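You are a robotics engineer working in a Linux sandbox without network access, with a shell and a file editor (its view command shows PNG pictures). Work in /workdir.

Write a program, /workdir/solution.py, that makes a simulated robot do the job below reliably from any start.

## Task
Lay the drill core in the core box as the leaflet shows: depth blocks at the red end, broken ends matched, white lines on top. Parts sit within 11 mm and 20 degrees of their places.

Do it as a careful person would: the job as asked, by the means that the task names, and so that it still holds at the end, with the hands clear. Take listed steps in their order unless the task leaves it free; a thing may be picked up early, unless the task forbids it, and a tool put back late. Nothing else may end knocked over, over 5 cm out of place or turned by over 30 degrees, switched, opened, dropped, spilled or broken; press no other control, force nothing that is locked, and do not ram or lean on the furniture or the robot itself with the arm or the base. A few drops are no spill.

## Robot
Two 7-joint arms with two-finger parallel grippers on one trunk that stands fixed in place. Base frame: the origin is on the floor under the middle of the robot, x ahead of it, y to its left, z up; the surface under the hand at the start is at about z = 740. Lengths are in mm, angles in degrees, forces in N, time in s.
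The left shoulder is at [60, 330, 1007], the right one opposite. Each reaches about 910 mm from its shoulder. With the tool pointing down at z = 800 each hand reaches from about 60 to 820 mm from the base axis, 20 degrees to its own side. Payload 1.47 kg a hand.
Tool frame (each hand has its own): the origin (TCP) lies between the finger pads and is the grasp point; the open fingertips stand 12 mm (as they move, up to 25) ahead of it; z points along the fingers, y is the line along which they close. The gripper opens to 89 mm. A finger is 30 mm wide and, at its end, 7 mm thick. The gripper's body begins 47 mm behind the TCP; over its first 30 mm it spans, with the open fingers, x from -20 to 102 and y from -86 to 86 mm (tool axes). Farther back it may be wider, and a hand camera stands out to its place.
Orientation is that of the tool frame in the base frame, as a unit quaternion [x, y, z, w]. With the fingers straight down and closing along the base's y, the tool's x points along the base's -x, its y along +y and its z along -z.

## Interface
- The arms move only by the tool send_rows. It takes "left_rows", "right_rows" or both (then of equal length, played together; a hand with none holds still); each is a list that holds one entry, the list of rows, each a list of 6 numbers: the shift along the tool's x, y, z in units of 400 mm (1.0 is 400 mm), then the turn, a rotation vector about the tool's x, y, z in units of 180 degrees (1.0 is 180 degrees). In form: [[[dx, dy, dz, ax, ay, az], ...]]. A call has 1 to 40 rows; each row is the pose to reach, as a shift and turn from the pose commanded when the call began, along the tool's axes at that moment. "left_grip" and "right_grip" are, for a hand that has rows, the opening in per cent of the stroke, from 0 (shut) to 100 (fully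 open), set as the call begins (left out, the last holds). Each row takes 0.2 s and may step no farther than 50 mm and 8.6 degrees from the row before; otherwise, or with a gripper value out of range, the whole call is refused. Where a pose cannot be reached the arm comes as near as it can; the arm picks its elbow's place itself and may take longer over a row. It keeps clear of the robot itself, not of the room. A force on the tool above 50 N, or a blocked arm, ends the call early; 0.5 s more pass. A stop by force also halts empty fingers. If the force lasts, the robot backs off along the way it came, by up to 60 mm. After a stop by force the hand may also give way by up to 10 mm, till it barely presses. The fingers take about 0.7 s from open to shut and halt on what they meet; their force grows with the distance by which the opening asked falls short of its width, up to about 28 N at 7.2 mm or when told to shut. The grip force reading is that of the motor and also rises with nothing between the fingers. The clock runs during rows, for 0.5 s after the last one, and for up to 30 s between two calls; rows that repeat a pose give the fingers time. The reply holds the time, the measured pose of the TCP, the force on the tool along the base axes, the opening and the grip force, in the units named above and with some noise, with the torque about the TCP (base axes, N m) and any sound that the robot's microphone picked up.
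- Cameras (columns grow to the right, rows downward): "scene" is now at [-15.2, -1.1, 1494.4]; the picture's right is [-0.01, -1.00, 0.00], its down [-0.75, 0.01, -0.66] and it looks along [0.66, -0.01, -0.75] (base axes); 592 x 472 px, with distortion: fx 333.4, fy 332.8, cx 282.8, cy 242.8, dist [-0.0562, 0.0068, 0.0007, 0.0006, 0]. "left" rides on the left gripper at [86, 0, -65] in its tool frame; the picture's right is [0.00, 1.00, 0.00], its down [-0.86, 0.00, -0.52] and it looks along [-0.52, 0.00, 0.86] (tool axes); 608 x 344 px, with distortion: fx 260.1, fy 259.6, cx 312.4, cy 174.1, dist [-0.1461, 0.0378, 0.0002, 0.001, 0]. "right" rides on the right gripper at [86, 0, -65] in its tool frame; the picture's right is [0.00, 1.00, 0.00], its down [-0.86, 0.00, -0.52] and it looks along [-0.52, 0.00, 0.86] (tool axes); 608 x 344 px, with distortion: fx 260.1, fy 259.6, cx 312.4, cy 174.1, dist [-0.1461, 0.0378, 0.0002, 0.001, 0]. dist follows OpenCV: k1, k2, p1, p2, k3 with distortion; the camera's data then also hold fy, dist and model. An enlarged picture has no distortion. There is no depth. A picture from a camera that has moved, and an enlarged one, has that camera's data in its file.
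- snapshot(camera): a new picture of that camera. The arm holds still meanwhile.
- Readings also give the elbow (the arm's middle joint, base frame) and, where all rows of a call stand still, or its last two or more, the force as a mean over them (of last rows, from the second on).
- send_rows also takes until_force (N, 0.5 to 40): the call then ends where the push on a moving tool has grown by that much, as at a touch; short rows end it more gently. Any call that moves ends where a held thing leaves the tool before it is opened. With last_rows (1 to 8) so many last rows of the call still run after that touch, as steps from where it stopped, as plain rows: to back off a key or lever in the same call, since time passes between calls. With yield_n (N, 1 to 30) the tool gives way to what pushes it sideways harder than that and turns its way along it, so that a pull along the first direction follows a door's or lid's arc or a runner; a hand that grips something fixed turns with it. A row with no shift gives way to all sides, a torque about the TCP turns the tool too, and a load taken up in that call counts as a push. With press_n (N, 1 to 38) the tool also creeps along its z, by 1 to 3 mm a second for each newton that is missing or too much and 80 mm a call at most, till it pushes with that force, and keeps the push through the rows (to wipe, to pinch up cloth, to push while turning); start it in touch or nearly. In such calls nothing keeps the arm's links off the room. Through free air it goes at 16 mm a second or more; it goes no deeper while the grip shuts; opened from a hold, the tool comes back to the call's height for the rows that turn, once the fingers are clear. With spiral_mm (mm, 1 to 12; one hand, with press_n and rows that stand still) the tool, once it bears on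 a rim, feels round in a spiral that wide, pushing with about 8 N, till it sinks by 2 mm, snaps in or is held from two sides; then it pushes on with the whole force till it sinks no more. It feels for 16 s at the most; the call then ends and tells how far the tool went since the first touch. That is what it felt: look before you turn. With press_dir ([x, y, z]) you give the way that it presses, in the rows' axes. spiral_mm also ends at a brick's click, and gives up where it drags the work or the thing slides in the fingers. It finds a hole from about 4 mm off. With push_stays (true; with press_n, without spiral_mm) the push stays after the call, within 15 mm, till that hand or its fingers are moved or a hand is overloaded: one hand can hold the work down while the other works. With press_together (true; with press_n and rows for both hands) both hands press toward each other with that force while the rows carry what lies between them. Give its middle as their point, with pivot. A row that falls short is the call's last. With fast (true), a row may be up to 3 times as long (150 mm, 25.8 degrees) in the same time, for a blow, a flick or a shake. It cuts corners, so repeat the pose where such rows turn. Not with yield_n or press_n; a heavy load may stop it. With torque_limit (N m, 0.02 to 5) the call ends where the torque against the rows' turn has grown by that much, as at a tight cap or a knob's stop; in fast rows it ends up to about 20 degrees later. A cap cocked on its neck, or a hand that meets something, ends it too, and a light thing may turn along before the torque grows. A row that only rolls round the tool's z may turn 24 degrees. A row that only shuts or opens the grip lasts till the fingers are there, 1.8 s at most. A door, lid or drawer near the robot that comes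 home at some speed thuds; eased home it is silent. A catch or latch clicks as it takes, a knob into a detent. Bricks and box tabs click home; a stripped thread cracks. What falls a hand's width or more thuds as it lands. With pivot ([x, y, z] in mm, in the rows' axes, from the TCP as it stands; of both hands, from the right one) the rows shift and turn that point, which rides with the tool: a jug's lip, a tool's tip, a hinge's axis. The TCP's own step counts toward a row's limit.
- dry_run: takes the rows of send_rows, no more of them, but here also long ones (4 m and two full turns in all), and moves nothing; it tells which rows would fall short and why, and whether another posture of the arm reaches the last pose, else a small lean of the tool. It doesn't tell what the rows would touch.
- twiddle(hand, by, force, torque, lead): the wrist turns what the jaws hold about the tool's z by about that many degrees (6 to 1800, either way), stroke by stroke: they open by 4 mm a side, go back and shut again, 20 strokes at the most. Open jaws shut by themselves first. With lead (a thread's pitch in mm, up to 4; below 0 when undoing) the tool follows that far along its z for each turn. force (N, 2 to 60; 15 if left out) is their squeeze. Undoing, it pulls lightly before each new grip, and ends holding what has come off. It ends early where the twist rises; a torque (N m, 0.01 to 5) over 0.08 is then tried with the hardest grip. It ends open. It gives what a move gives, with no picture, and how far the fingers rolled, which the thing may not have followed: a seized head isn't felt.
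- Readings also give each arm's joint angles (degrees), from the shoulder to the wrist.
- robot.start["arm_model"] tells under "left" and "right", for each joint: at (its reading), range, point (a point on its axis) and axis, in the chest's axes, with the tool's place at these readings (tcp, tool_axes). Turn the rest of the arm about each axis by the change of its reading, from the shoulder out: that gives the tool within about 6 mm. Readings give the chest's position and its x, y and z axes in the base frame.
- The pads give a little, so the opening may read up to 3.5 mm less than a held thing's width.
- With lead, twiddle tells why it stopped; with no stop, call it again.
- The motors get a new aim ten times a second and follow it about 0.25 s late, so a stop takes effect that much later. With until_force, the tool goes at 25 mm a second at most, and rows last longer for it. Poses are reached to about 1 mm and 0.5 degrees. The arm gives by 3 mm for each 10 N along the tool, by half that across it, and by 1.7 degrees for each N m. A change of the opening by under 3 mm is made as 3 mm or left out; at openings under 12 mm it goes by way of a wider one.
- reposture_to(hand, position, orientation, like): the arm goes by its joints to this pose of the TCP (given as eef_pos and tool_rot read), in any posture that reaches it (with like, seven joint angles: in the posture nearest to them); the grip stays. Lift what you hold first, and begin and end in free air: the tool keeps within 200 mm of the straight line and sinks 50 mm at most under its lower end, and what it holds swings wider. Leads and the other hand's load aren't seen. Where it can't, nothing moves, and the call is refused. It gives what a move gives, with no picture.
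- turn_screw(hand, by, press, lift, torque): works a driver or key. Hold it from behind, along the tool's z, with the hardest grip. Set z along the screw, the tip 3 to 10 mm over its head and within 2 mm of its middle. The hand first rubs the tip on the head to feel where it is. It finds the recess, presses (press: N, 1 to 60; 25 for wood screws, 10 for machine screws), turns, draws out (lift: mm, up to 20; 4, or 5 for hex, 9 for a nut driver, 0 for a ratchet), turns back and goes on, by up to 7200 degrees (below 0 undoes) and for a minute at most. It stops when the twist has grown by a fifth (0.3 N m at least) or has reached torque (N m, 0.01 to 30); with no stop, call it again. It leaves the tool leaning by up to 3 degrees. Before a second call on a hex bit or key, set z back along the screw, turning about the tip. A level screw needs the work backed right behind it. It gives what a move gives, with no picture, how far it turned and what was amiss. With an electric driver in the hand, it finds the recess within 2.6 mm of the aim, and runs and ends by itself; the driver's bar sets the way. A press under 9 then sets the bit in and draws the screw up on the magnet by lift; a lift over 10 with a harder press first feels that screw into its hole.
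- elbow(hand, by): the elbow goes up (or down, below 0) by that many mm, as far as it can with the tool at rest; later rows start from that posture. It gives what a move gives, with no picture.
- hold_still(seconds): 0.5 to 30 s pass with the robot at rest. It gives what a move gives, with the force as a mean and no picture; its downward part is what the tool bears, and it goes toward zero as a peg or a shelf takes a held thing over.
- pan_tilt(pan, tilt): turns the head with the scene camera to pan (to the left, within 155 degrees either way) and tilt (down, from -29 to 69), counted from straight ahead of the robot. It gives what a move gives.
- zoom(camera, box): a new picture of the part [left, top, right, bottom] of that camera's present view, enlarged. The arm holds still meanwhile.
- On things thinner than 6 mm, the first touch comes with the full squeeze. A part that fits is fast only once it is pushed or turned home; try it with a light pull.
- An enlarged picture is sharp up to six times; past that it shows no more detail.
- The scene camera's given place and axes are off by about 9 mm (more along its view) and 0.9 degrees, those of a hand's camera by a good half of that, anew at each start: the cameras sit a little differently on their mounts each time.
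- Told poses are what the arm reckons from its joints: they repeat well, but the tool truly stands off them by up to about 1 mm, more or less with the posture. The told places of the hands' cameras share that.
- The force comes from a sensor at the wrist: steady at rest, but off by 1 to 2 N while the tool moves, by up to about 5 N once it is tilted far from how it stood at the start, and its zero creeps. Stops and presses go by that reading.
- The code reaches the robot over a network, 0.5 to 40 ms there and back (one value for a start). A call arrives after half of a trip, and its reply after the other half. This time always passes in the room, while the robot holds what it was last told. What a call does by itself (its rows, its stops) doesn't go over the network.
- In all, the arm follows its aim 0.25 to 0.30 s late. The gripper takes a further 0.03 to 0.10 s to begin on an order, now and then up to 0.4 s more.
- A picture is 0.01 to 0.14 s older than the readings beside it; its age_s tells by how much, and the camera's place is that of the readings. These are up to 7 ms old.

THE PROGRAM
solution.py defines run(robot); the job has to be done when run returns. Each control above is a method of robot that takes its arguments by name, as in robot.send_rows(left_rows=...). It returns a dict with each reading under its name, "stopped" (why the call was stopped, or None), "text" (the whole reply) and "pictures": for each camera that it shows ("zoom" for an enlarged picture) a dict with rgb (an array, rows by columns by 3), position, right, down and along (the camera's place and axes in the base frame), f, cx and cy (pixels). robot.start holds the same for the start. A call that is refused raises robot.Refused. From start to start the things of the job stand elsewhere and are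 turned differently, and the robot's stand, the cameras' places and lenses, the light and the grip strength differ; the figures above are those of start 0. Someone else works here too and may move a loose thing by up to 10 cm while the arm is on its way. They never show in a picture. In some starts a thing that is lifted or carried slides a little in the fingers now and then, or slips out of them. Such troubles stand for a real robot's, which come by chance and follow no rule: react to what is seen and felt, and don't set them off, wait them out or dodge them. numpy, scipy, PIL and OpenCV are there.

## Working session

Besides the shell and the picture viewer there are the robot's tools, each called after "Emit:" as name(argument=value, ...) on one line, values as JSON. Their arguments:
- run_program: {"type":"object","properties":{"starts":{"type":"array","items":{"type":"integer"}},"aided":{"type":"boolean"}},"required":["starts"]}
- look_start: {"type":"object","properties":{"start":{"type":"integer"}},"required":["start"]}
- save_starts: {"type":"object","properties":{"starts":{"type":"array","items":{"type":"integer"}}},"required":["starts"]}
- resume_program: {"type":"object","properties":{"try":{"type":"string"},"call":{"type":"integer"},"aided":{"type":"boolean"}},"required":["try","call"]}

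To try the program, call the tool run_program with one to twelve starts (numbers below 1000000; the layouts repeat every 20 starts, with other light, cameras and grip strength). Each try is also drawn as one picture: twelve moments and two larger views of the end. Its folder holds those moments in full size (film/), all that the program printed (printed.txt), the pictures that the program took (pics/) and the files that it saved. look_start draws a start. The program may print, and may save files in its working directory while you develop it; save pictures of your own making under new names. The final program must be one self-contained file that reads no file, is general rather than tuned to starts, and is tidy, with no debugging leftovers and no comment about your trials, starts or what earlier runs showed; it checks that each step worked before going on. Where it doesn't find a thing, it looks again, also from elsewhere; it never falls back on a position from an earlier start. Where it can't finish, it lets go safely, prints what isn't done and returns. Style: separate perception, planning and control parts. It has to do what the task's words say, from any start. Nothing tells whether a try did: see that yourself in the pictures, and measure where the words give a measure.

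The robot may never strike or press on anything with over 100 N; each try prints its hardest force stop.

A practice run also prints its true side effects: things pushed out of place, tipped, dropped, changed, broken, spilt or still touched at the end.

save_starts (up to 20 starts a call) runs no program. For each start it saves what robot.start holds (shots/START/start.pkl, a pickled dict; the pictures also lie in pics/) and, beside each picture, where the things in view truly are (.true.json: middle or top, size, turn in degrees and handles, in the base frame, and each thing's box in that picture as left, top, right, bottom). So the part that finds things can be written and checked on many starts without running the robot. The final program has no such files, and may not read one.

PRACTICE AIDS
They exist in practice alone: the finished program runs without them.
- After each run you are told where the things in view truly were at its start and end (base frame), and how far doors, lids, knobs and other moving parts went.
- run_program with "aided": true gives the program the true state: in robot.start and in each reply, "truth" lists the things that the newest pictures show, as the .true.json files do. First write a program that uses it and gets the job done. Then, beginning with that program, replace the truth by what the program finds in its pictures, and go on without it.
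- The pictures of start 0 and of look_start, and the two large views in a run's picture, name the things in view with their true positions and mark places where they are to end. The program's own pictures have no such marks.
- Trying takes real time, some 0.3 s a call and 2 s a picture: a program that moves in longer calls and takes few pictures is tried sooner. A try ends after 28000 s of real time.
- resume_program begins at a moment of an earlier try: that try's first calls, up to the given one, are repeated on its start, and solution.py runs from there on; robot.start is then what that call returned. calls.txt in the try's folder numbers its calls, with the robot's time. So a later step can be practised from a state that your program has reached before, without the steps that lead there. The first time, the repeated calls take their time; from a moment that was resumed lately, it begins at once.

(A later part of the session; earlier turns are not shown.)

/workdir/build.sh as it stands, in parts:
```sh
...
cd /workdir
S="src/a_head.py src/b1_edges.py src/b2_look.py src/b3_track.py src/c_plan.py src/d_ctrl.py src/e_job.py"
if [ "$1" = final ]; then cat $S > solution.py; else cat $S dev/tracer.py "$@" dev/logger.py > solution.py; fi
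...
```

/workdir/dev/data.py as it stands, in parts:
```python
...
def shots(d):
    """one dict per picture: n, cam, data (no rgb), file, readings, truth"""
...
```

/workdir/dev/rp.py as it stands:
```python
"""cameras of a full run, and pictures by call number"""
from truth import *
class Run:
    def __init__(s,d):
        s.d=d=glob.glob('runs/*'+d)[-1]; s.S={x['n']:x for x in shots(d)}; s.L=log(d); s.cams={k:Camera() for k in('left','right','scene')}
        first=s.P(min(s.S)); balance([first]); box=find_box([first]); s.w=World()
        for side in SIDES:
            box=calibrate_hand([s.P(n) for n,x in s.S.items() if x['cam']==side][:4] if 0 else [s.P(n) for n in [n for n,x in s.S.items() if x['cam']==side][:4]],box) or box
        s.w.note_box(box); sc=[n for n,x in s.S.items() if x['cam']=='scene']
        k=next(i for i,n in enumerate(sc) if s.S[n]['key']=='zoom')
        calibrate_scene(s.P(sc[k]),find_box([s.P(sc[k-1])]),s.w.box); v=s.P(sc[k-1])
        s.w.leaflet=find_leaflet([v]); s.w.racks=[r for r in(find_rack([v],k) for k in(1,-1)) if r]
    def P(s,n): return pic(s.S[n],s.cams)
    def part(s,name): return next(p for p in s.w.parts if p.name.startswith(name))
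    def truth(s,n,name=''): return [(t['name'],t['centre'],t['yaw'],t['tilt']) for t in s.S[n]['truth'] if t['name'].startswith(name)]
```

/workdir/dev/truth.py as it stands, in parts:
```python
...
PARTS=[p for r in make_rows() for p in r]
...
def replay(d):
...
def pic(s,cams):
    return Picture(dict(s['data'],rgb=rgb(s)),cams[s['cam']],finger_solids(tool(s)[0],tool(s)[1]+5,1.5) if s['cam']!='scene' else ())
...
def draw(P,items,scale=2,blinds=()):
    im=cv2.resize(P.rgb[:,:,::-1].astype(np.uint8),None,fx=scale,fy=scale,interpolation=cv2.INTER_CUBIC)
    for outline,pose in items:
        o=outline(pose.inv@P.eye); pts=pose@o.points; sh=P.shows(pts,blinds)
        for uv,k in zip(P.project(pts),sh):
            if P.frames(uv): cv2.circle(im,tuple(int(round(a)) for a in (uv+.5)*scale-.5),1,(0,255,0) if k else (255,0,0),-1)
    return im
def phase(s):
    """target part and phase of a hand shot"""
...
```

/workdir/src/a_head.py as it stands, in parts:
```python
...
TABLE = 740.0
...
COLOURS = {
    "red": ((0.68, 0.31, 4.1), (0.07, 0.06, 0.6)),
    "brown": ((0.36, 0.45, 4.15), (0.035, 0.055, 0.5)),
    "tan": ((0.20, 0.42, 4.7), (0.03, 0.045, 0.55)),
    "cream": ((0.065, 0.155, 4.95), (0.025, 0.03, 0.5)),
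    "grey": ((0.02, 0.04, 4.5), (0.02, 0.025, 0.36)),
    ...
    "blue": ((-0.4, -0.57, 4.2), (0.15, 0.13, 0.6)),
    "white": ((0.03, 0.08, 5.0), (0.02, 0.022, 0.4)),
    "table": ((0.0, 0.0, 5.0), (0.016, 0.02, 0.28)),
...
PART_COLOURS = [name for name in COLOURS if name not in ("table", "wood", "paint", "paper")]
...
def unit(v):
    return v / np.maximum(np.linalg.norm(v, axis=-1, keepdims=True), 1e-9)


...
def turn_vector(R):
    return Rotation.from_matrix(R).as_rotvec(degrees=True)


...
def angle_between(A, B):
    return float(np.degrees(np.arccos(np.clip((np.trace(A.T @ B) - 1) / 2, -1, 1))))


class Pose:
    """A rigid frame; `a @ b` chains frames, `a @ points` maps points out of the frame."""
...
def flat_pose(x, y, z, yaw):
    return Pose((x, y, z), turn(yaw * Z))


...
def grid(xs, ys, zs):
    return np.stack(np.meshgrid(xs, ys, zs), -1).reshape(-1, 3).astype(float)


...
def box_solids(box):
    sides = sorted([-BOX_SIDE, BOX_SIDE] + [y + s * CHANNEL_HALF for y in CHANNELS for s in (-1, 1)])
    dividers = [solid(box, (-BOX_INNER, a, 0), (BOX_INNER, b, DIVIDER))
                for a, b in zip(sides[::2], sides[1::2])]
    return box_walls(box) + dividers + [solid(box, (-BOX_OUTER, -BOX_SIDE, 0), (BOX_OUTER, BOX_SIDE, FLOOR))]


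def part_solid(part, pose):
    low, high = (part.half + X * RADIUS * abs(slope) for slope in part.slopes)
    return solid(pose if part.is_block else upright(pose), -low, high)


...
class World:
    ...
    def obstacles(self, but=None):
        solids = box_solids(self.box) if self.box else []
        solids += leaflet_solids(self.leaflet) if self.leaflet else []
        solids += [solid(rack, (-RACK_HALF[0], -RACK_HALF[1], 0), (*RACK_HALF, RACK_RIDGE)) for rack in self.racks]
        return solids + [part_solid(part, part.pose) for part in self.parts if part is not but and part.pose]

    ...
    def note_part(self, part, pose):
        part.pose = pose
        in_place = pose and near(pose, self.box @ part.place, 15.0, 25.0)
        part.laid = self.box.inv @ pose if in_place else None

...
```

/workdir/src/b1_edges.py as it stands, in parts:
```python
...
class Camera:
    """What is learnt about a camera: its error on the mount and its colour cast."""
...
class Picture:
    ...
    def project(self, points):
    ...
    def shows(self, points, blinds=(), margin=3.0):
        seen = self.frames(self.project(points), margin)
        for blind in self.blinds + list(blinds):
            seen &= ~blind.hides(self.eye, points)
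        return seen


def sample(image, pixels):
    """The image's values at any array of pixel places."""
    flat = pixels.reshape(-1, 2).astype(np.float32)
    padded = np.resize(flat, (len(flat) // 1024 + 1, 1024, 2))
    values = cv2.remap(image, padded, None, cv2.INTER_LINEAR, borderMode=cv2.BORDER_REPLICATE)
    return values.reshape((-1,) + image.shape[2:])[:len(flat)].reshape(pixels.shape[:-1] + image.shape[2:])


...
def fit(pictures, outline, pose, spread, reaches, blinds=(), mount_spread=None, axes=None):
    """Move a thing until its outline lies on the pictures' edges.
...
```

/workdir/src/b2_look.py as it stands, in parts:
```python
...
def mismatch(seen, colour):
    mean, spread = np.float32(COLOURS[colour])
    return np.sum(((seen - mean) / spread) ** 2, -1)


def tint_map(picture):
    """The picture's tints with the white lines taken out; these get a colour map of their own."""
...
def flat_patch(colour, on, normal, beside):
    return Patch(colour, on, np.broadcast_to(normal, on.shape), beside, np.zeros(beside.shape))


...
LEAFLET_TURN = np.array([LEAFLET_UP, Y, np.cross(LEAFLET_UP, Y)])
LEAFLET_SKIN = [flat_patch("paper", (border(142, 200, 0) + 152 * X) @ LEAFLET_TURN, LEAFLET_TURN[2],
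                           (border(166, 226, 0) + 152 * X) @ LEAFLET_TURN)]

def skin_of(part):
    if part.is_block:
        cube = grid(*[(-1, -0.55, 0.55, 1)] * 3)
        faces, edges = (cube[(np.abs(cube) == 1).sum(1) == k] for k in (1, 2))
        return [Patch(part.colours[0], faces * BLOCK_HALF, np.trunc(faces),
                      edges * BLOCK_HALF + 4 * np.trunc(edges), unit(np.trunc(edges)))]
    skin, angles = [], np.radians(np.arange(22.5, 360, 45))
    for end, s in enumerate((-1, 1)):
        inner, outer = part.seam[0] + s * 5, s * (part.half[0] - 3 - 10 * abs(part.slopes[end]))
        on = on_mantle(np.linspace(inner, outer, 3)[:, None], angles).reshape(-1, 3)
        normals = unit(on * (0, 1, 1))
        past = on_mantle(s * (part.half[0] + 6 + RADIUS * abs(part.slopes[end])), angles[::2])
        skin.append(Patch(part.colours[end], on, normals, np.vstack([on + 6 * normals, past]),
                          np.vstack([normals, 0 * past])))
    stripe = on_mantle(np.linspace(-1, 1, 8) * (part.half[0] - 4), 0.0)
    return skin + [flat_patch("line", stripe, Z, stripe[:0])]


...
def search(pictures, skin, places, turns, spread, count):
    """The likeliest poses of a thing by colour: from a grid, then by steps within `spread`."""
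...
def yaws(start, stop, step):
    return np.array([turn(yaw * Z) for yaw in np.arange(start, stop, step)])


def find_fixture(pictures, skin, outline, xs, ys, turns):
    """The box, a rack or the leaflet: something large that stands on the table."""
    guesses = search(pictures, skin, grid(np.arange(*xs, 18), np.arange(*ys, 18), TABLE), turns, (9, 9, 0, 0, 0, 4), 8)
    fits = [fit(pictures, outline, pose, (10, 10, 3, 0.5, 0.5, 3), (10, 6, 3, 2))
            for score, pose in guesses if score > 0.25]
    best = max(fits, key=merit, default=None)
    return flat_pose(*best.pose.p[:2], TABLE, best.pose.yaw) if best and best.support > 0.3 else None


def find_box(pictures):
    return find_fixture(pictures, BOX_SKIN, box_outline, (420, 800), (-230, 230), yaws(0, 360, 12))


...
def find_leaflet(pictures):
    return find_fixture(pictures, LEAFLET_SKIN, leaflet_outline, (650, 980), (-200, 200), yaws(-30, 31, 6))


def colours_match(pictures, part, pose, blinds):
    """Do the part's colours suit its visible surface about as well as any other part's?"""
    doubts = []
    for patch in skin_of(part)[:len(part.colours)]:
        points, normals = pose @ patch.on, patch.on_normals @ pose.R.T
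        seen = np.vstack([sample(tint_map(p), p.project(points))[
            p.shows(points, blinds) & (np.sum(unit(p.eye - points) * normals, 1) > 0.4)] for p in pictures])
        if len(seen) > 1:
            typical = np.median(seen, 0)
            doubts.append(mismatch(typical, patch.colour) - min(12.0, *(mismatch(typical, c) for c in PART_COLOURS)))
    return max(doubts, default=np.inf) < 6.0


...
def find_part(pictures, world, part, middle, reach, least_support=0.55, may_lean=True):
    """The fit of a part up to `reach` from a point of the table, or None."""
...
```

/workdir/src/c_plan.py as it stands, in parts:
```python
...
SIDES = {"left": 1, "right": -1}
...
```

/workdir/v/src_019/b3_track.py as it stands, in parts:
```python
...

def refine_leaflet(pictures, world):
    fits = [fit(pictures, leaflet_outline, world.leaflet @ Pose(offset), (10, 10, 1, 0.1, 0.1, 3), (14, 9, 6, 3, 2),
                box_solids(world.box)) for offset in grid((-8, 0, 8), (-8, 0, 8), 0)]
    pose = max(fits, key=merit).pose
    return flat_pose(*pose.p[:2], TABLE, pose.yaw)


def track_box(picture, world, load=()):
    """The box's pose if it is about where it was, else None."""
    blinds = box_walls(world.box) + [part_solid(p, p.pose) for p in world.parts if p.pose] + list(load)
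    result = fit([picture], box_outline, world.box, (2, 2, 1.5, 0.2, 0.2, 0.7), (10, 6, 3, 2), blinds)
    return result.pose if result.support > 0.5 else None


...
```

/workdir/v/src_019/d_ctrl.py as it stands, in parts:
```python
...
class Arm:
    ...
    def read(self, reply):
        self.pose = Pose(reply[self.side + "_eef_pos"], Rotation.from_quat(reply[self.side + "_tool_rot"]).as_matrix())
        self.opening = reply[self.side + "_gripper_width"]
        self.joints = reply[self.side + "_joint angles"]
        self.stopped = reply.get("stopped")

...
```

View /workdir/v/a.png

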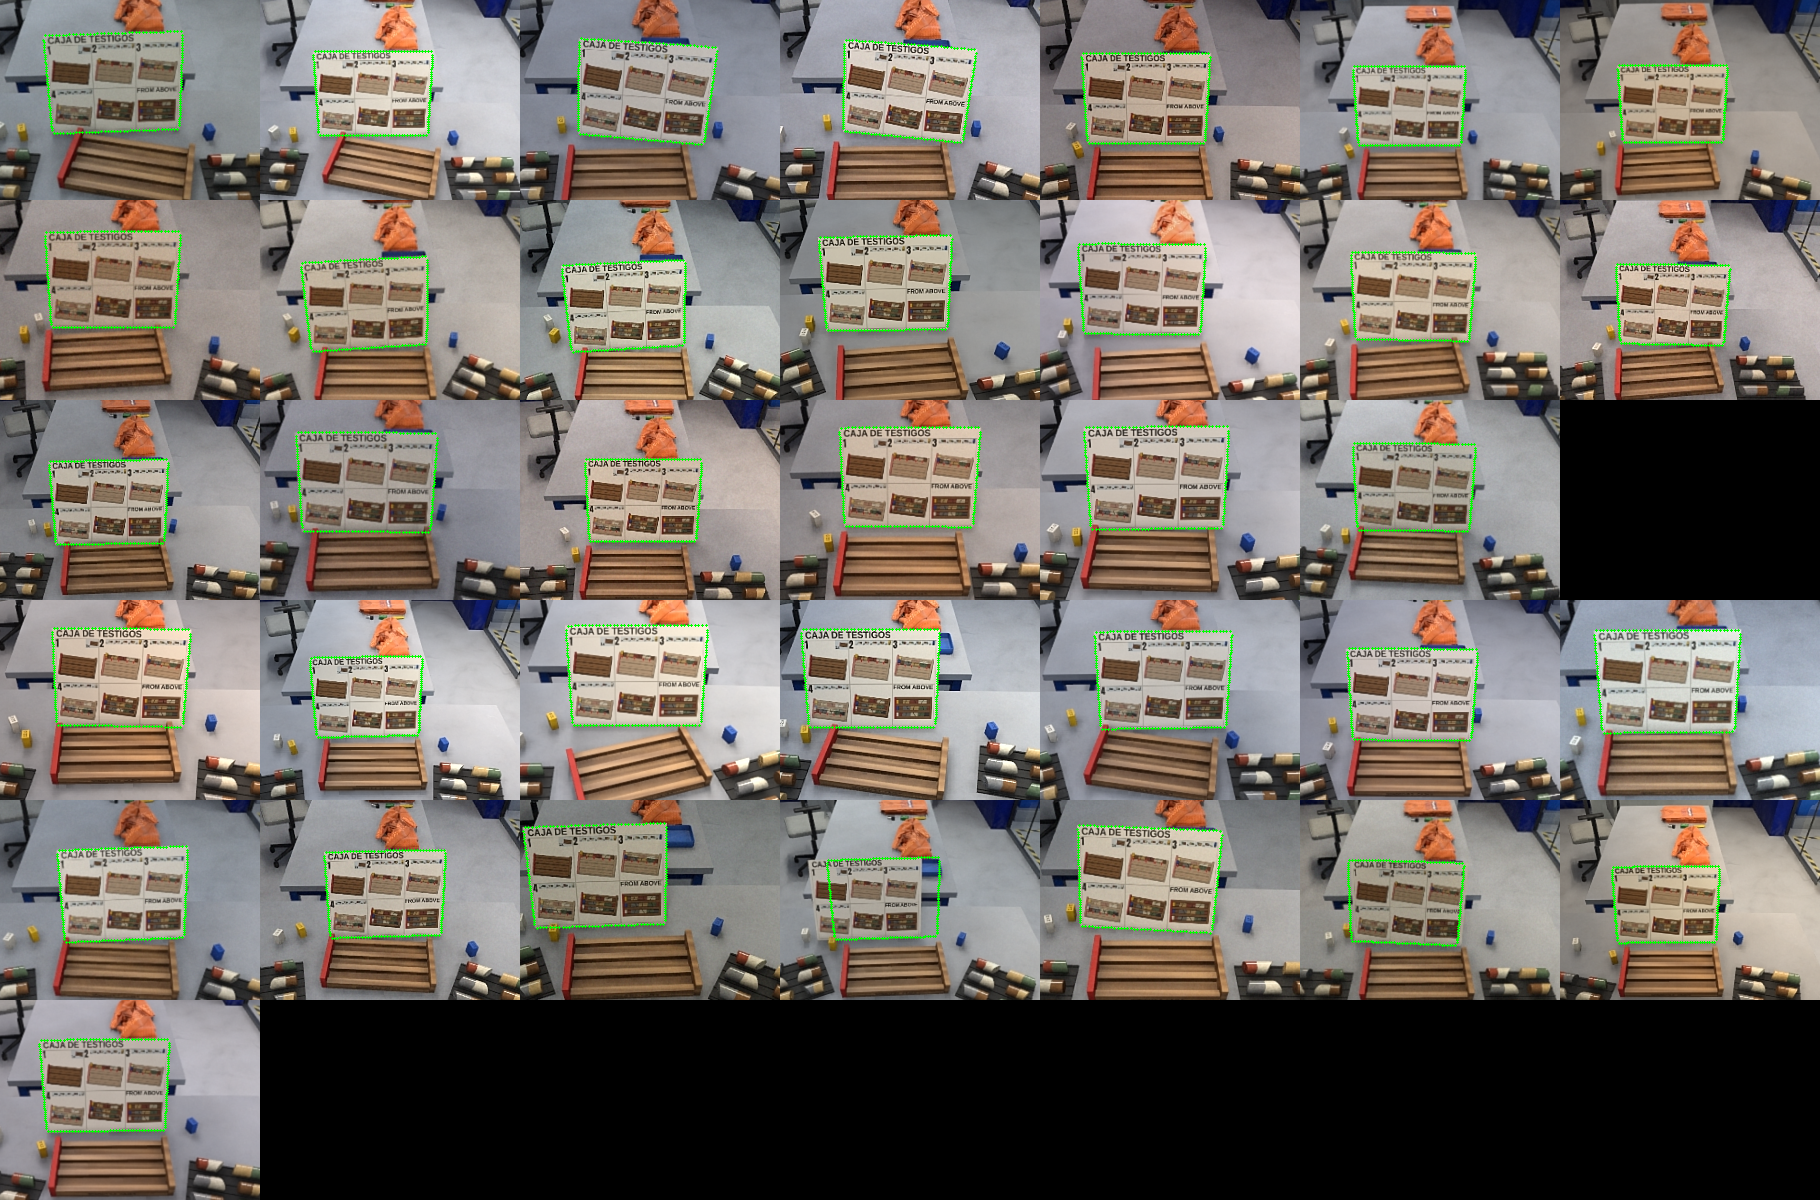

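```bash
cd /workdir && python - <<'EOF'
p='src/b2_look.py'; s=open(p).read()
old=s[s.index('LEAFLET_SKIN = '):s.index('def skin_of')]
new='''LEAFLET_BANDS = (20, 120, 145, 245, 280)        # heights on its face that lie between the drawings
LEAFLET_SKIN = [flat_patch("paper", grid(LEAFLET_BANDS, np.linspace(-200, 200, 15), 0) @ LEAFLET_TURN, LEAFLET_TURN[2],
                           np.vstack([grid(LEAFLET_BANDS, (-250, -225, 225, 250), 0),
                                      grid((-15, 75, 195, 322), np.linspace(-140, 140, 5), 0)]) @ LEAFLET_TURN)]


'''
s=s.replace(old,new)
old=s[s.index('    fits = [fit(pictures, outline, pose, (10, 10, 3, 0.5'):s.index('def find_box')]
new='''    fits = [(score, fit(pictures, outline, pose, (10, 10, 3, 0.5, 0.5, 3), (10, 6, 3, 2)))
            for score, pose in guesses if score > 0.25]
    _, best = max(fits, key=lambda pair: 2 * pair[0] + pair[1].support, default=(0, None))
    return flat_pose(*best.pose.p[:2], TABLE, best.pose.yaw) if best and best.support > 0.3 else None


'''
s=s.replace(old,new)
open(p,'w').write(s)
p='src/b3_track.py'; s=open(p).read()
old=s[s.index('def refine_leaflet'):s.index('def track_box')]
new='''def refine_leaflet(pictures, world):
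    """The leaflet's pose by its edges in the hands' pictures too; sideways its colours tell the least."""
    fits = [fit(pictures, leaflet_outline, world.leaflet @ Pose(offset), (10, 10, 1, 0.1, 0.1, 3), (14, 9, 6, 3, 2),
                box_solids(world.box)) for offset in grid((-9, 0, 9), np.arange(-72, 73, 9), 0)]
    pose = max(fits, key=lambda result: result.support).pose
    return flat_pose(*pose.p[:2], TABLE, pose.yaw)


'''
s=s.replace(old,new)
open(p,'w').write(s)
EOF
cat > dev/t_leafall3.py <<'EOF'
from rp import *
seen=set(); part=int(sys.argv[1])
ds=sorted(glob.glob('runs/01[1-9]_*')+glob.glob('runs/021_*'),key=lambda d:(int(d.split('start')[1])%20,d))
for d in ds:
    n=int(d.split('start')[1])
    if n in seen or n%2!=part or d[5:8] in('016','017','018'): continue
    try: R=Run(d[5:])
    except Exception as e: continue
    k=next(n_ for n_,x in R.S.items() if x['key']=='zoom'); ns=[m for m in R.S if m<k]
    v=R.P(ns[-1]); hands=[R.P(m) for m in ns if R.S[m]['cam']!='scene']
    if len(hands)<8: continue
    seen.add(n)
    c=Camera(); c.cast=R.cams['scene'].cast; raw=pic(R.S[ns[0]],dict(scene=c)); l0=find_leaflet([raw]); b0=find_box([raw])
    g = search([v], LEAFLET_SKIN, grid(np.arange(650,980, 18), np.arange(-200,200, 18), TABLE), yaws(-30,31,6), (9, 9, 0, 0, 0, 4), 8)
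    l1=R.w.leaflet; t0=time.time(); l2=refine_leaflet([v]+hands,R.w); t0=time.time()-t0
    sup=fit([v]+hands, leaflet_outline,l2,np.full(6,.01),(2,),box_solids(R.w.box)).support
    f=lambda l:'%s %3.0f'%((l.p-l2.p)[:2].round(),l.yaw-l2.yaw) if l else 'None'
    print('%2d %2d'%(n%20,n),l2.p[:2].round(),round(l2.yaw),'%.2f'%sup,'| raw',f(l0),'| cal',f(l1),'| colour',f(g[0][1]),'%.2f'%g[0][0],'| box',(b0.p-R.w.box.p)[:2].round(),'racks',[round(r.yaw) for r in R.w.racks],'%.0fs'%t0,flush=True)
EOF
(python dev/t_leafall3.py 0 > v/l0.txt &  python dev/t_leafall3.py 1 > v/l1.txt; wait); cat v/l0.txt v/l1.txt | sort -n
```

```text
 0  0 [786.  -2.] 2 0.65 | raw [-4. -7.]   1 | cal [ 0. -0.]   0 | colour [ 5. -4.]   0 0.87 | box [ -3. -10.] racks [86, 91] 5s
 0 60 [786.  -1.] 2 0.73 | raw [ 9. -4.]  -1 | cal [-3.  1.]  -0 | colour [ 4. -9.]   1 0.85 | box [ 8. -2.] racks [86, 92] 5s
 1 21 [798. -13.] -1 0.74 | raw [ -4. -13.]   2 | cal [-7. -3.]   2 | colour [ 1. -8.]   1 0.86 | box [  4. -10.] racks [82, 78] 5s
 2  2 [756. -30.] -7 0.80 | raw [-11.   6.]  -0 | cal [-3. -0.]   0 | colour [  6. -11.]   2 0.89 | box [-7.  4.] racks [93, 68] 6s
 2 62 [756. -29.] -7 0.72 | raw [ 7. -3.]  -0 | cal [-3. -1.]   1 | colour [ 3. -9.]   1 0.91 | box [11. -1.] racks [93, 68] 6s
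 3 23 [782.   7.] 2 0.54 | raw [39.  2.]   3 | cal [-5.  0.]   0 | colour [  6. -10.]   3 0.83 | box [20. 11.] racks [102, 81] 5s
 4  4 [772.  24.] 0 0.64 | raw [-37.   3.]  -1 | cal [-1.  0.]  -0 | colour [ 11. -10.]   1 0.78 | box [-28.  -4.] racks [105, 80] 6s
 4 44 [773.  22.] 0 0.68 | raw [-17.  -9.]  -0 | cal [-3. -0.]   0 | colour [-1.  0.]  -1 0.83 | box [-13.  -8.] racks [105, 80] 6s
 5 25 [777.   5.] 2 0.66 | raw [ 26. -24.]  -2 | cal [-0. -1.]   0 | colour [  7. -12.]   2 0.82 | box [ 13. -12.] racks [93, 109] 6s
 6  6 [792.  -6.] 0 0.75 | raw [-17.   8.]  -0 | cal [-2.  1.]  -0 | colour [-2.  8.]  -5 0.77 | box [-16.   5.] racks [100, 69] 6s
 6 46 [791.  -6.] 0 0.67 | raw [10.  5.]   1 | cal [-2. -1.]   1 | colour [ 2. -4.]   1 0.82 | box [12.  5.] racks [101, 70] 6s
 7 27 [798.  65.] 0 0.73 | raw [-2.  2.]   0 | cal [-3.  0.]   1 | colour [ 1. -5.]   1 0.75 | box [2. 0.] racks [84, 78] 5s
 8  8 [741.  16.] 4 0.69 | raw [-31. -13.]   6 | cal [-4. -0.]  -0 | colour [ 6. -7.]   2 0.80 | box [-14.  -8.] racks [114, 58] 6s
 8 48 [740.  16.] 4 0.70 | raw [-29.  -9.]   5 | cal [-2. -4.]   2 | colour [ 3. -8.]   1 0.75 | box [-12.  -3.] racks [114, 58] 6s
 9  9 [792. -39.] 1 0.79 | raw [-1.  2.]   1 | cal [-3.  0.]   0 | colour [ 1. -5.]   1 0.88 | box [-0.  1.] racks [110, 91] 5s
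10 10 [787.  25.] 0 0.73 | raw [10. -9.]   1 | cal [-3. -0.]   1 | colour [ 3. -6.]   1 0.90 | box [ 4. -6.] racks [114, 101] 10s
10 50 [786.  25.] 0 0.58 | raw [-4. 13.]  -0 | cal [ 2. -2.]   0 | colour [ 2. -7.]   1 0.83 | box [-0. 11.] racks [114, 101] 6s
11 11 [755.  -6.] 1 0.65 | raw [-3. 12.]  -1 | cal [-6. -2.]   3 | colour [-0.  3.]   1 0.81 | box [ 0. 10.] racks [113, 101] 6s
11 51 [757.  -5.] 0 0.70 | raw [10. 12.]   1 | cal [-4. -0.]   0 | colour [-0. -9.]   1 0.86 | box [ 3. 15.] racks [113, 101] 5s
12 32 [765.  -6.] -2 0.70 | raw [-5.  6.]   1 | cal [-3. -2.]   0 | colour [ 5. -4.]   0 0.86 | box [-2.  6.] racks [103, 90] 7s
12 52 [766.  -7.] -2 0.68 | raw [-9. 12.]   0 | cal [-2.  0.]  -0 | colour [5. 7.]  -3 0.82 | box [-6.  9.] racks [103, 90] 9s
13 33 [780. -38.] 3 0.84 | raw [-28.  -4.]   1 | cal [-3.  0.]   0 | colour [  5. -12.]   2 0.86 | box [-22.  -5.] racks [102, 65] 6s
13 53 [779. -37.] 3 0.82 | raw [  5. -13.]  -1 | cal [-4. -4.]   2 | colour [5. 1.]   3 0.79 | box [ 10. -13.] racks [102, 66] 6s
14 14 [762.  23.] 0 0.67 | raw [ -4. -12.]   2 | cal [-0.  1.]   1 | colour [ 2. -6.]   1 0.82 | box [ -2. -13.] racks [86, 78] 7s
14 54 [764.  23.] 0 0.57 | raw [ 22. -12.]   2 | cal [-8.  1.]   1 | colour [ 1. -4.]   1 0.89 | box [10. -1.] racks [86, 78] 7s
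15 35 [790.  96.] 2 0.75 | raw [5. 9.]   1 | cal [-2. -0.]   0 | colour [ 4. -2.]   1 0.76 | box [7. 8.] racks [112, 61] 6s
15 55 [790.  96.] 2 0.59 | raw [ 3. -1.]   1 | cal [-1.  3.]   0 | colour [10.  4.]   3 0.73 | box [ 4. -4.] racks [113, 61] 12s
16 36 [793. -24.] -1 0.75 | raw [-25. -14.]   1 | cal [-3. -0.]   1 | colour [ 5. -8.]   1 0.86 | box [-17. -14.] racks [94, 89] 6s
16 56 [793. -24.] -1 0.71 | raw [  4. -28.]   1 | cal [-3.  0.]   0 | colour [ 5. -6.]   1 0.83 | box [  7. -26.] racks [94, 90] 6s
17 17 [777.  27.] -3 0.67 | raw [-4. -5.]  -1 | cal [-3.  0.]   0 | colour [ 5. -4.]   1 0.81 | box [-2. -4.] racks [88, 90] 13s
17 57 [779.  26.] -4 0.58 | raw [-18.  -8.]   1 | cal [-1. -2.]   1 | colour [ 1. -4.]   3 0.77 | box [-17.  -4.] racks [88, 90] 11s
18 38 [803.   1.] 0 0.73 | raw [-26. -16.]   3 | cal [-4. -2.]   1 | colour [-2. -5.]  -0 0.86 | box [-18. -13.] racks [84, 98] 5s
18 58 [803.   2.] 0 0.64 | raw [ 3. -7.]  -0 | cal [-3. -3.]   1 | colour [3. 6.]  -1 0.82 | box [ 6. -4.] racks [84, 98] 9s
19 39 [795.  19.] 1 0.76 | raw [-13.   9.]  -3 | cal [ 6. -7.]   1 | colour [ 8. -5.]   1 0.83 | box [-16.  -0.] racks [78, 76] 6s
19 59 [796.  19.] 0 0.66 | raw [-2.  6.]   1 | cal [-3. -2.]   1 | colour [ 2. -8.]   2 0.89 | box [3. 5.] racks [78, 76] 7s
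```

```bash
cd /workdir && python - <<'EOF'
p='src/b3_track.py'; s=open(p).read()
s=s.replace('''    """The leaflet's pose by its edges in the hands' pictures too; sideways its colours tell the least."""''','''    """The leaflet's pose by its edges in several pictures."""''')
s=s.replace("np.arange(-72, 73, 9)","(-18, -9, 0, 9, 18)")
open(p,'w').write(s)
s=open('dev/t_leafall3.py').read()
s=s.replace("    seen.add(n)\n","    seen.add(n); hands=hands[4:6]+hands[10:12]\n")
open('dev/t_leafall3.py','w').write(s)
EOF
cat > dev/t_rival.py <<'EOF'
"""how much worse a part's own colour suits it than the best rival, with and without background colours"""
from rp import *
res={}
for d in sorted(glob.glob('runs/021_*'))+sorted(glob.glob('runs/014_*')):
    R=Run(d[5:])
    try: S=list(replay(d))
    except Exception as e: print(d,'skip'); continue
    for s in S[::2]:
        if s['cam']=='scene' or s['n']<30: continue
        p,ph=phase(s)
        if p is None or ph=='held' or s['tilt'][p]>3: continue
        P=R.P(s['n']); pose=s['poses'][p]
        for patch in skin_of(p)[:len(p.colours)]:
            pts,nr=pose@patch.on,patch.on_normals@pose.R.T
            seen=sample(tint_map(P),P.project(pts))[P.shows(pts)&(np.sum(unit(P.eye-pts)*nr,1)>.4)]
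            if len(seen)>1:
                t=np.median(seen,0); m=mismatch(t,patch.colour)
                res.setdefault(patch.colour,[]).append((m-min(12,*(mismatch(t,c) for c in PART_COLOURS)),m-min(12,*(mismatch(t,c) for c in COLOURS))))
for c,r in res.items():
    r=np.array(r); print(c,len(r),'old: max %.1f, over 6: %d | new: max %.1f, over 6: %d'%(r[:,0].max(),(r[:,0]>6).sum(),r[:,1].max(),(r[:,1]>6).sum()))
EOF
(python dev/t_rival.py > v/r.txt 2>&1 &  (python dev/t_leafall3.py 0; python dev/t_leafall3.py 1) > v/l0.txt; wait); cat v/r.txt; sort -n v/l0.txt | cut -c1-32 | paste - - -
```

```text
yellow 15 old: max 0.0, over 6: 0 | new: max 0.0, over 6: 0
tan 119 old: max 0.0, over 6: 0 | new: max 0.0, over 6: 0
red 89 old: max 0.0, over 6: 0 | new: max 0.0, over 6: 0
cream 207 old: max 0.0, over 6: 0 | new: max 1.5, over 6: 0
brown 137 old: max 0.0, over 6: 0 | new: max 0.0, over 6: 0
grey 128 old: max 4.2, over 6: 0 | new: max 4.2, over 6: 0
green 155 old: max 0.0, over 6: 0 | new: max 0.0, over 6: 0
white 36 old: max 14.9, over 6: 9 | new: max 14.9, over 6: 9
black 35 old: max 2.1, over 6: 0 | new: max 2.1, over 6: 0
blue 42 old: max 0.0, over 6: 0 | new: max 0.0, over 6: 0
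 0  0 [786.  -2.] 2 0.72 | raw [	 0 60 [782.  -2.] 3 0.69 | raw [	 1 21 [797. -13.] -1 0.77 | raw 
 2  2 [755. -30.] -6 0.80 | raw 	 2 62 [754. -29.] -6 0.77 | raw 	 3 23 [776.   7.] 2 0.78 | raw [
 4  4 [772.  23.] 0 0.78 | raw [	 4 44 [771.  23.] 0 0.73 | raw [	 5 25 [776.   4.] 2 0.58 | raw [
 6  6 [791.  -6.] 0 0.77 | raw [	 6 46 [789.  -5.] 0 0.69 | raw [	 7 27 [796.  67.] 0 0.73 | raw [
 8  8 [739.  15.] 4 0.70 | raw [	 8 48 [739.  16.] 4 0.73 | raw [	 9  9 [790. -39.] 1 0.77 | raw [
10 10 [786.  25.] 0 0.75 | raw [	10 50 [785.  25.] -1 0.63 | raw 	11 11 [752.  -5.] 1 0.68 | raw [
11 51 [754.  -5.] 1 0.70 | raw [	12 32 [761.  -7.] -1 0.69 | raw 	12 52 [764.  -7.] -2 0.76 | raw 
13 33 [778. -38.] 3 0.77 | raw [	13 53 [777. -37.] 3 0.83 | raw [	14 14 [761.  23.] 0 0.67 | raw [
14 54 [761.  24.] 0 0.68 | raw [	15 35 [790.  96.] 2 0.79 | raw [	15 55 [790.  97.] 2 0.71 | raw [
16 36 [791. -24.] 0 0.79 | raw [	16 56 [792. -23.] 0 0.78 | raw [	17 17 [777.  27.] -4 0.71 | raw 
17 57 [777.  27.] -4 0.59 | raw 	18 38 [801.   1.] 0 0.72 | raw [	18 58 [804.   2.] 0 0.57 | raw [
19 39 [795.  19.] 1 0.70 | raw [	19 59 [794.  18.] 1 0.72 | raw [	
```

```bash
cd /workdir && sed -i 's/\*(mismatch(typical, c) for c in PART_COLOURS)/*(mismatch(typical, c) for c in COLOURS)/' src/b2_look.py && sed -i '/^PART_COLOURS = /d' src/a_head.py && grep -n "PART_COLOURS" src/* ; cat > dev/t_white.py <<'EOF'
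from rp import *
ims=[]
for d in sorted(glob.glob('runs/021_*'))+sorted(glob.glob('runs/014_*')):
    R=Run(d[5:]); S=list(replay(d)); p=PARTS[10]
    for s in S:
        if s['cam']=='scene' or s['n']<15 or p not in s['seen'] or s['tilt'][p]>3: continue
        P=R.P(s['n']); pose=s['poses'][p]
        if np.linalg.norm(P.eye-pose.p)>330 or not P.shows(pose.p[None]+20*Z,margin=25).all(): continue
        patch=skin_of(p)[0]; pts,nr=pose@patch.on,patch.on_normals@pose.R.T
        blinds=box_solids(s['box'])+[part_solid(q,s['poses'][q]) for q in s['poses'] if q is not p]
        ok=P.shows(pts,blinds)&(np.sum(unit(P.eye-pts)*nr,1)>.4); seen=sample(tint_map(P),P.project(pts))[ok]
        if len(seen)>1:
            t=np.median(seen,0); dd=mismatch(t,'white')-min(12,*(mismatch(t,c) for c in COLOURS))
            ims.append((dd,d[9:],s['n'],t,pose.p[2],len(seen),seen[seen[:,2].argsort()[len(seen)*3//4]]))
ims.sort(key=lambda r:-r[0]); print(len(ims),sum(r[0]>6 for r in ims))
for r in ims[:40:2]: print('%.1f'%r[0],r[1],r[2],np.round(r[3],3).tolist(),r[4],r[5],np.round(r[6],3).tolist())
print('median',np.median([r[3] for r in ims],0),np.std([r[3] for r in ims],0))
EOF
python dev/t_white.py 2>&1 | sed 's/\(\.[0-9][0-9][0-9]\)[0-9]*/\1/g'
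```

```text
322 68
44.0 start36 423 [0.170, 0.127, 4.370] 775.0 4 [0.078, 0.112, 4.626]
39.4 start36 430 [0.158, 0.137, 4.322] 775.0 4 [0.074, 0.116, 4.526]
33.0 start32 524 [0.142, 0.146, 4.153] 775.0 2 [0.158, 0.158, 4.165]
29.9 start21 334 [0.158, 0.089, 4.630] 775.0 6 [0.061, 0.098, 4.752]
26.9 start23 423 [0.153, 0.093, 4.821] 775.0 6 [0.187, 0.090, 4.921]
24.1 start32 498 [0.115, 0.144, 4.270] 775.0 4 [0.071, 0.123, 4.425]
21.8 start57 398 [0.143, 0.104, 5.171] 775.0 6 [0.116, 0.096, 5.217]
20.7 start23 409 [0.115, 0.134, 4.511] 775.0 8 [0.202, 0.090, 4.994]
20.2 start25 1919 [0.122, 0.127, 4.657] 775.0 4 [0.048, 0.093, 5.281]
19.5 start25 822 [0.128, 0.119, 4.752] 775.0 4 [0.039, 0.097, 5.169]
18.6 start57 420 [0.136, 0.105, 5.105] 775.0 6 [0.046, 0.098, 5.144]
16.8 start57 430 [0.125, 0.111, 5.044] 775.0 6 [0.094, 0.112, 5.065]
15.5 start54 297 [0.128, 0.100, 4.860] 775.0 6 [0.045, 0.096, 5.109]
14.9 start38 274 [0.093, 0.136, 4.806] 775.0 8 [0.046, 0.101, 5.099]
13.3 start21 261 [0.127, 0.092, 4.802] 775.0 6 [0.025, 0.086, 5.047]
12.9 start51 258 [0.129, 0.085, 4.951] 775.0 6 [0.039, 0.075, 4.962]
12.6 start25 528 [0.123, 0.093, 5.039] 775.0 6 [0.156, 0.082, 5.103]
12.1 start60 263 [0.116, 0.100, 4.995] 775.0 6 [0.041, 0.086, 5.267]
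11.7 start53 314 [0.119, 0.094, 4.864] 775.0 6 [0.037, 0.090, 5.080]
11.5 start21 276 [0.116, 0.096, 4.831] 775.0 6 [0.123, 0.093, 4.844]
median [0.04 0.09 4.99] [0.04 0.02 0.28]
```

```bash
cd /workdir && sed -i 's/"white": ((0.03, 0.08, 5.0), (0.02, 0.022, 0.4))/"white": ((0.045, 0.085, 5.0), (0.035, 0.022, 0.4))/' src/a_head.py && cat > dev/t_survey.py <<'EOF'
"""the survey's block search on the recorded side views, against the truth"""
from rp import *
seen=set(); part=int(sys.argv[1])
ds=sorted(glob.glob('runs/01[1-9]_*')+glob.glob('runs/021_*'),key=lambda d:(int(d.split('start')[1])%20,d))
for d in ds:
    n=int(d.split('start')[1])
    if n in seen or n%2!=part or d[5:8] in('016','017','018'): continue
    try: R=Run(d[5:])
    except Exception as e: continue
    k=next(n_ for n_,x in R.S.items() if x['key']=='zoom'); ns=[m for m in R.S if m<k]
    v=R.P(ns[-1]); hands=[R.P(m) for m in ns if R.S[m]['cam']!='scene']
    if len(hands)!=12: continue
    seen.add(n); w=R.w; views=dict(left=hands[4:6],right=hands[10:12])
    w.leaflet=refine_leaflet([v,*views['left'],*views['right']],w)
    T=next(s for s in replay(d) if s['n']==ns[-1])['poses']
    for p,q in zip(w.parts,PARTS):
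        if not p.is_block: p.pose=T[q]
    out=[]
    for least in (0.75,0.55):
        for p,q in zip(w.parts,PARTS):
            if p.pose is None:
                f=max(filter(None,[find_part(views[sd],w,p,(640,s*380),280,least,False) for sd,s in SIDES.items()]),key=merit,default=None)
                w.note_part(p,f and f.pose)
                if f: out.append('%s %.2f %.0fmm %.0fd'%(p.name[0],f.support,np.linalg.norm(f.pose.p-T[q].p),angle_between(f.pose.R,T[q].R)))
                elif least<.6: out.append(p.name[0]+' NONE')
    print(n,*out,sep=' | ',flush=True)
EOF
(timeout 560 python dev/t_survey.py 0 > v/l0.txt 2>&1 & timeout 560 python dev/t_survey.py 1 > v/l1.txt 2>&1; wait); cat v/l0.txt v/l1.txt | sort -n
```

```text
0 | y 0.95 2mm 1d | w 0.82 2mm 1d | b 0.74 1mm 1d
2 | y 0.92 1mm 1d | b 0.86 1mm 1d | w 0.64 2mm 1d
4 | y 0.78 1mm 3d | b 0.87 1mm 1d | w 0.62 1mm 1d
6 | y 0.92 2mm 0d | b 0.87 1mm 1d | w 0.76 1mm 1d
8 | y 0.91 2mm 1d | b 0.89 1mm 1d | w 0.81 3mm 1d
9 | y 0.93 2mm 0d | b 0.86 1mm 1d | w 0.83 3mm 0d
10 | y 0.82 1mm 1d | b 0.83 2mm 1d | w 0.74 2mm 0d
11 | y 0.93 2mm 1d | b 0.79 2mm 1d | w 0.82 1mm 1d
14 | y 0.89 3mm 1d | b 0.80 3mm 1d | w 0.82 3mm 0d
17 | y 0.94 2mm 1d | b 0.88 1mm 1d | w 0.76 2mm 1d
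21 | y 0.93 1mm 0d | b 0.77 0mm 2d | w 0.83 2mm 0d
23 | y 0.90 3mm 1d | b 0.82 2mm 1d | w 0.74 3mm 1d
25 | y 0.87 2mm 1d | b 0.86 3mm 1d | w 0.80 1mm 2d
27 | b 0.84 2mm 1d | y 0.69 3mm 0d | w 0.57 3mm 3d
32 | y 0.88 2mm 1d | b 0.82 2mm 1d | w 0.83 3mm 1d
33 | y 0.85 2mm 2d | b 0.92 1mm 1d | w 0.77 594mm 137d
35 | y 0.90 2mm 1d | b 0.80 0mm 1d | w 0.66 3mm 1d
36 | y 0.86 2mm 2d | b 0.87 1mm 1d | w 0.71 2mm 2d
38 | y 0.88 1mm 1d | b 0.87 2mm 1d | w 0.76 1mm 1d
39 | y 0.82 2mm 0d | b 0.89 1mm 1d | w 0.69 1mm 1d
44 | y 0.86 1mm 1d | b 0.85 2mm 1d | w 0.77 1mm 1d
46 | y 0.88 1mm 1d | b 0.88 2mm 1d | w 0.76 1mm 1d
48 | y 0.88 1mm 1d | b 0.86 1mm 1d | w 0.73 2mm 1d
50 | y 0.85 1mm 1d | b 0.82 2mm 1d | w 0.83 1mm 2d
51 | y 0.94 3mm 0d | b 0.83 3mm 1d | w 0.88 3mm 1d
52 | y 0.85 2mm 1d | b 0.85 1mm 1d | w 0.75 2mm 3d
53 | y 0.89 1mm 1d | b 0.86 1mm 1d | w 0.86 592mm 138d
54 | y 0.89 2mm 1d | b 0.86 4mm 1d | w 0.83 2mm 1d
55 | y 0.89 1mm 1d | b 0.84 1mm 1d | w 0.73 2mm 0d
56 | y 0.91 1mm 1d | b 0.84 1mm 1d | w 0.80 1mm 1d
57 | y 0.82 2mm 1d | b 0.91 1mm 1d | w 0.77 2mm 1d
59 | y 0.81 2mm 1d | b 0.90 1mm 1d | w 0.71 2mm 1d
60 | y 0.93 2mm 1d | b 0.81 1mm 1d | w 0.84 3mm 2d
62 | y 0.95 2mm 1d | b 0.85 2mm 1d | w 0.66 2mm 0d
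```

```bash
cd /workdir && grep -n "white block" runs/021_start53/out.txt | head -12 | cut -c1-150; cat > dev/t_w53.py <<'EOF'
from rp import *
R=Run('021_start53'); w=R.w; p=R.part('white')
ns=[m for m in R.S if m<36 and R.S[m]['cam']=='right'][-2:]; V=[R.P(m) for m in ns]
f=find_part(V,w,p,(640,-380),280,.55,False); print(f.pose.p,f.support,f.count,turn_vector(f.pose.R))
cv2.imwrite('v/a.png',np.hstack([draw(P,[(block_outline,f.pose)],1.5,w.obstacles()) for P in V]))
EOF
python dev/t_w53.py
```

```text
32:[37] find_part white block -> F(<[ 841.3 -228.9  764.5] y80 t88> 0.82 77) (3.2s)
214:[272] plan_pick white block -> T(204 right [56.7 50.  -0. ] w58/80 a-8 <[400.   0. 752.] y-3 t90>) (2.1s)
215:[275] track_lying white block -> None (0.1s)
216:[275 t565] locate white block [ 841.3 -228.9  764.5] right
217:  [277] find_part white block -> F(<[730.9 112.1 792.5] y67 t129> 0.63 65) (12.4s)
218:  [278] find_part white block -> F(<[556.  400.8 797.6] y-164 t145> 0.68 61) (5.6s)
219:  [279] find_part white block -> F(<[ 516.  -257.8  812.9] y-23 t58> 0.78 78) (7.2s)
220:  [280] find_part white block -> F(<[763.8 363.9 757.2] y-111 t1> 0.78 78) (5.8s)
221:  [281] find_part white block -> F(<[ 782.7 -145.   775.9] y-2 t86> 0.63 57) (9.1s)
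222:  [282] find_part white block -> None (1.1s)
223:  [286] find_part white block -> F(<[758.4 356.9 763.3] y-109 t0> 0.73 108) (21.6s)
224:[286] plan_pick white block -> T(20 left [-93.3   0.   -0. ] w36/58 a0 final) (0.1s)
[ 478.8  -265.94  761.29] 0.6138039554425488 114 [ 92.9    9.52 -48.62]
```

View /workdir/v/a.png

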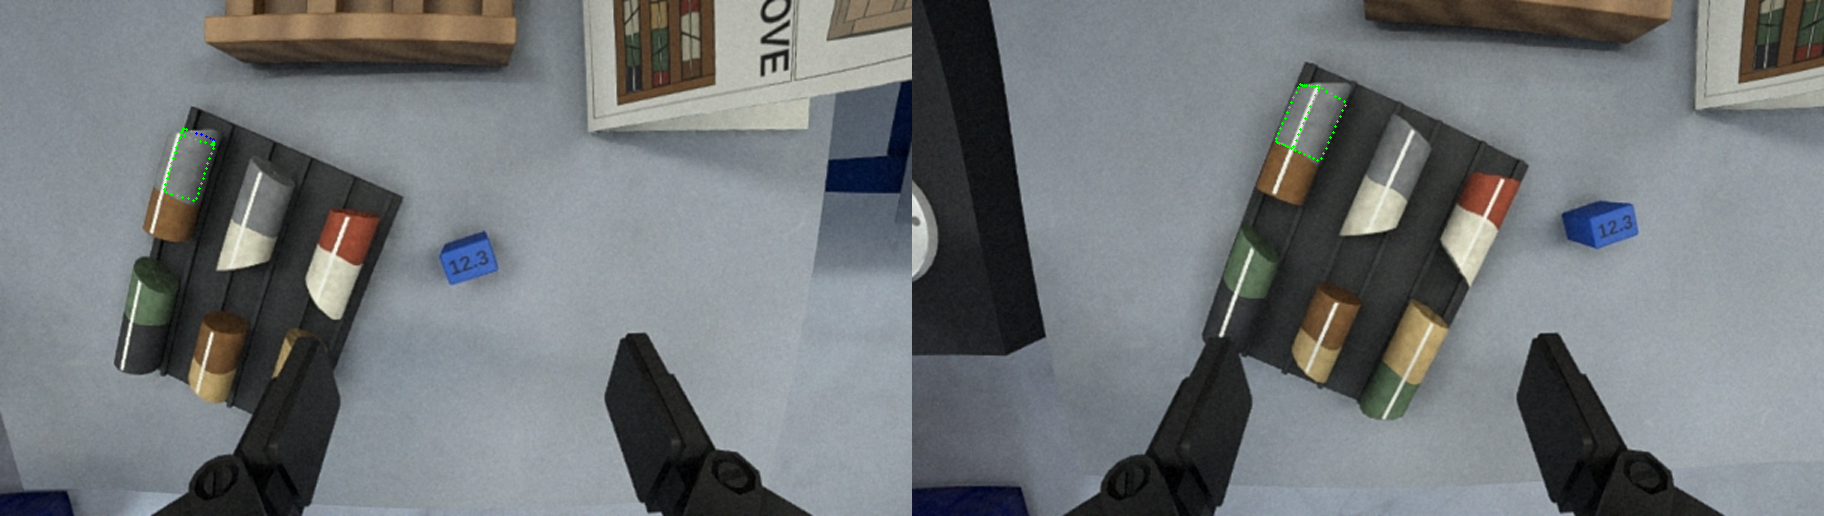

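```bash
cd /workdir && cat > dev/t_finds.py <<'EOF'
from truth import *
import re
rows=[]
for d in sorted(glob.glob('runs/019_*')+glob.glob('runs/02[01]_*')+glob.glob('runs/01[678]_*')):
    try: S={s['n']:s for s in shots(d)}
    except Exception: continue
    for l in open(d+'/out.txt'):
        m=re.match(r' +\[(\d+)\] find_part (\S+) (\w+) -> F\(<\[(.*?)\] y(\S+) t(\d+)> (\S+) (\d+)',l)
        if not m: continue
        n=int(m[1]); s=S[max(k for k in S if k<=n)]; p=np.array(m[4].split(),float)
        T=[t for k in sorted(k for k in S if k<=n)[-2:] for t in S[k]['truth'] if (t['name'].startswith(m[2]) if m[3]=='block' else t['name']=='core piece')]
        e=min([np.linalg.norm(p-t['centre']) for t in T],default=999)
        rows.append((s['cam']=='scene',m[3],e<13,float(m[7]),int(m[8]),p[2],int(m[6]),m[2],d[5:],n))
for scene in (0,1):
  for kind in ('block','piece'):
    for true in (1,0):
        r=[x for x in rows if x[:3]==(scene,kind,true)]
        if not r: continue
        me=np.array([x[4]*(x[3]-.4) for x in r])
        print('scene' if scene else 'hand',kind,'TRUE' if true else 'FALSE',len(r),'merit pct',np.percentile(me,[0,5,25,50,75,95,100]).round())
        if not scene:
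            for k in (np.argsort(me)[:7] if true else np.argsort(-me)[:9]): print('      %.2f %d z%.0f t%d %s %s #%d'%r[k][3:])
EOF
python dev/t_finds.py
```

```text
hand block TRUE 26 merit pct [16. 16. 30. 53. 62. 72. 80.]
      0.73 48 z767 t76 yellow 021_start57 #43
      0.66 63 z767 t72 yellow 021_start57 #56
      0.97 29 z746 t11 white 019_start25 #260
      0.73 54 z783 t76 yellow 019_start46 #71
      0.86 44 z768 t73 yellow 021_start57 #500
      0.87 44 z767 t77 yellow 021_start57 #543
      0.87 60 z756 t87 blue 019_start23 #236
hand block FALSE 25 merit pct [ 6. 15. 17. 19. 23. 27. 30.]
      0.77 82 z801 t98 yellow 021_start57 #633
      0.69 94 z783 t179 yellow 021_start57 #572
      0.69 88 z782 t177 yellow 021_start57 #731
      0.65 98 z777 t152 yellow 021_start57 #621
      0.65 97 z774 t158 yellow 021_start57 #672
      0.64 100 z776 t89 yellow 021_start57 #453
      0.57 135 z805 t149 yellow 021_start57 #463
      0.62 104 z776 t157 yellow 021_start57 #430
      0.61 104 z773 t145 yellow 021_start57 #599
hand piece TRUE 62 merit pct [ 19.  68.  83.  93. 110. 127. 131.]
      0.74 55 z766 t67 green-black 021_start53 #359
      0.85 133 z758 t33 cream-brown 019_start35 #247
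      0.79 169 z764 t178 green-black 019_start25 #396
      0.73 205 z758 t112 grey-cream 019_start39 #463
      0.82 171 z764 t47 brown-tan 019_start39 #65
      0.80 181 z758 t66 brown-tan 018_start35 #145
      0.84 170 z770 t1 tan-red 021_start57 #741
scene block TRUE 8 merit pct [20. 22. 26. 28. 31. 35. 35.]
scene block FALSE 49 merit pct [ 8.  9. 13. 17. 24. 26. 30.]
```

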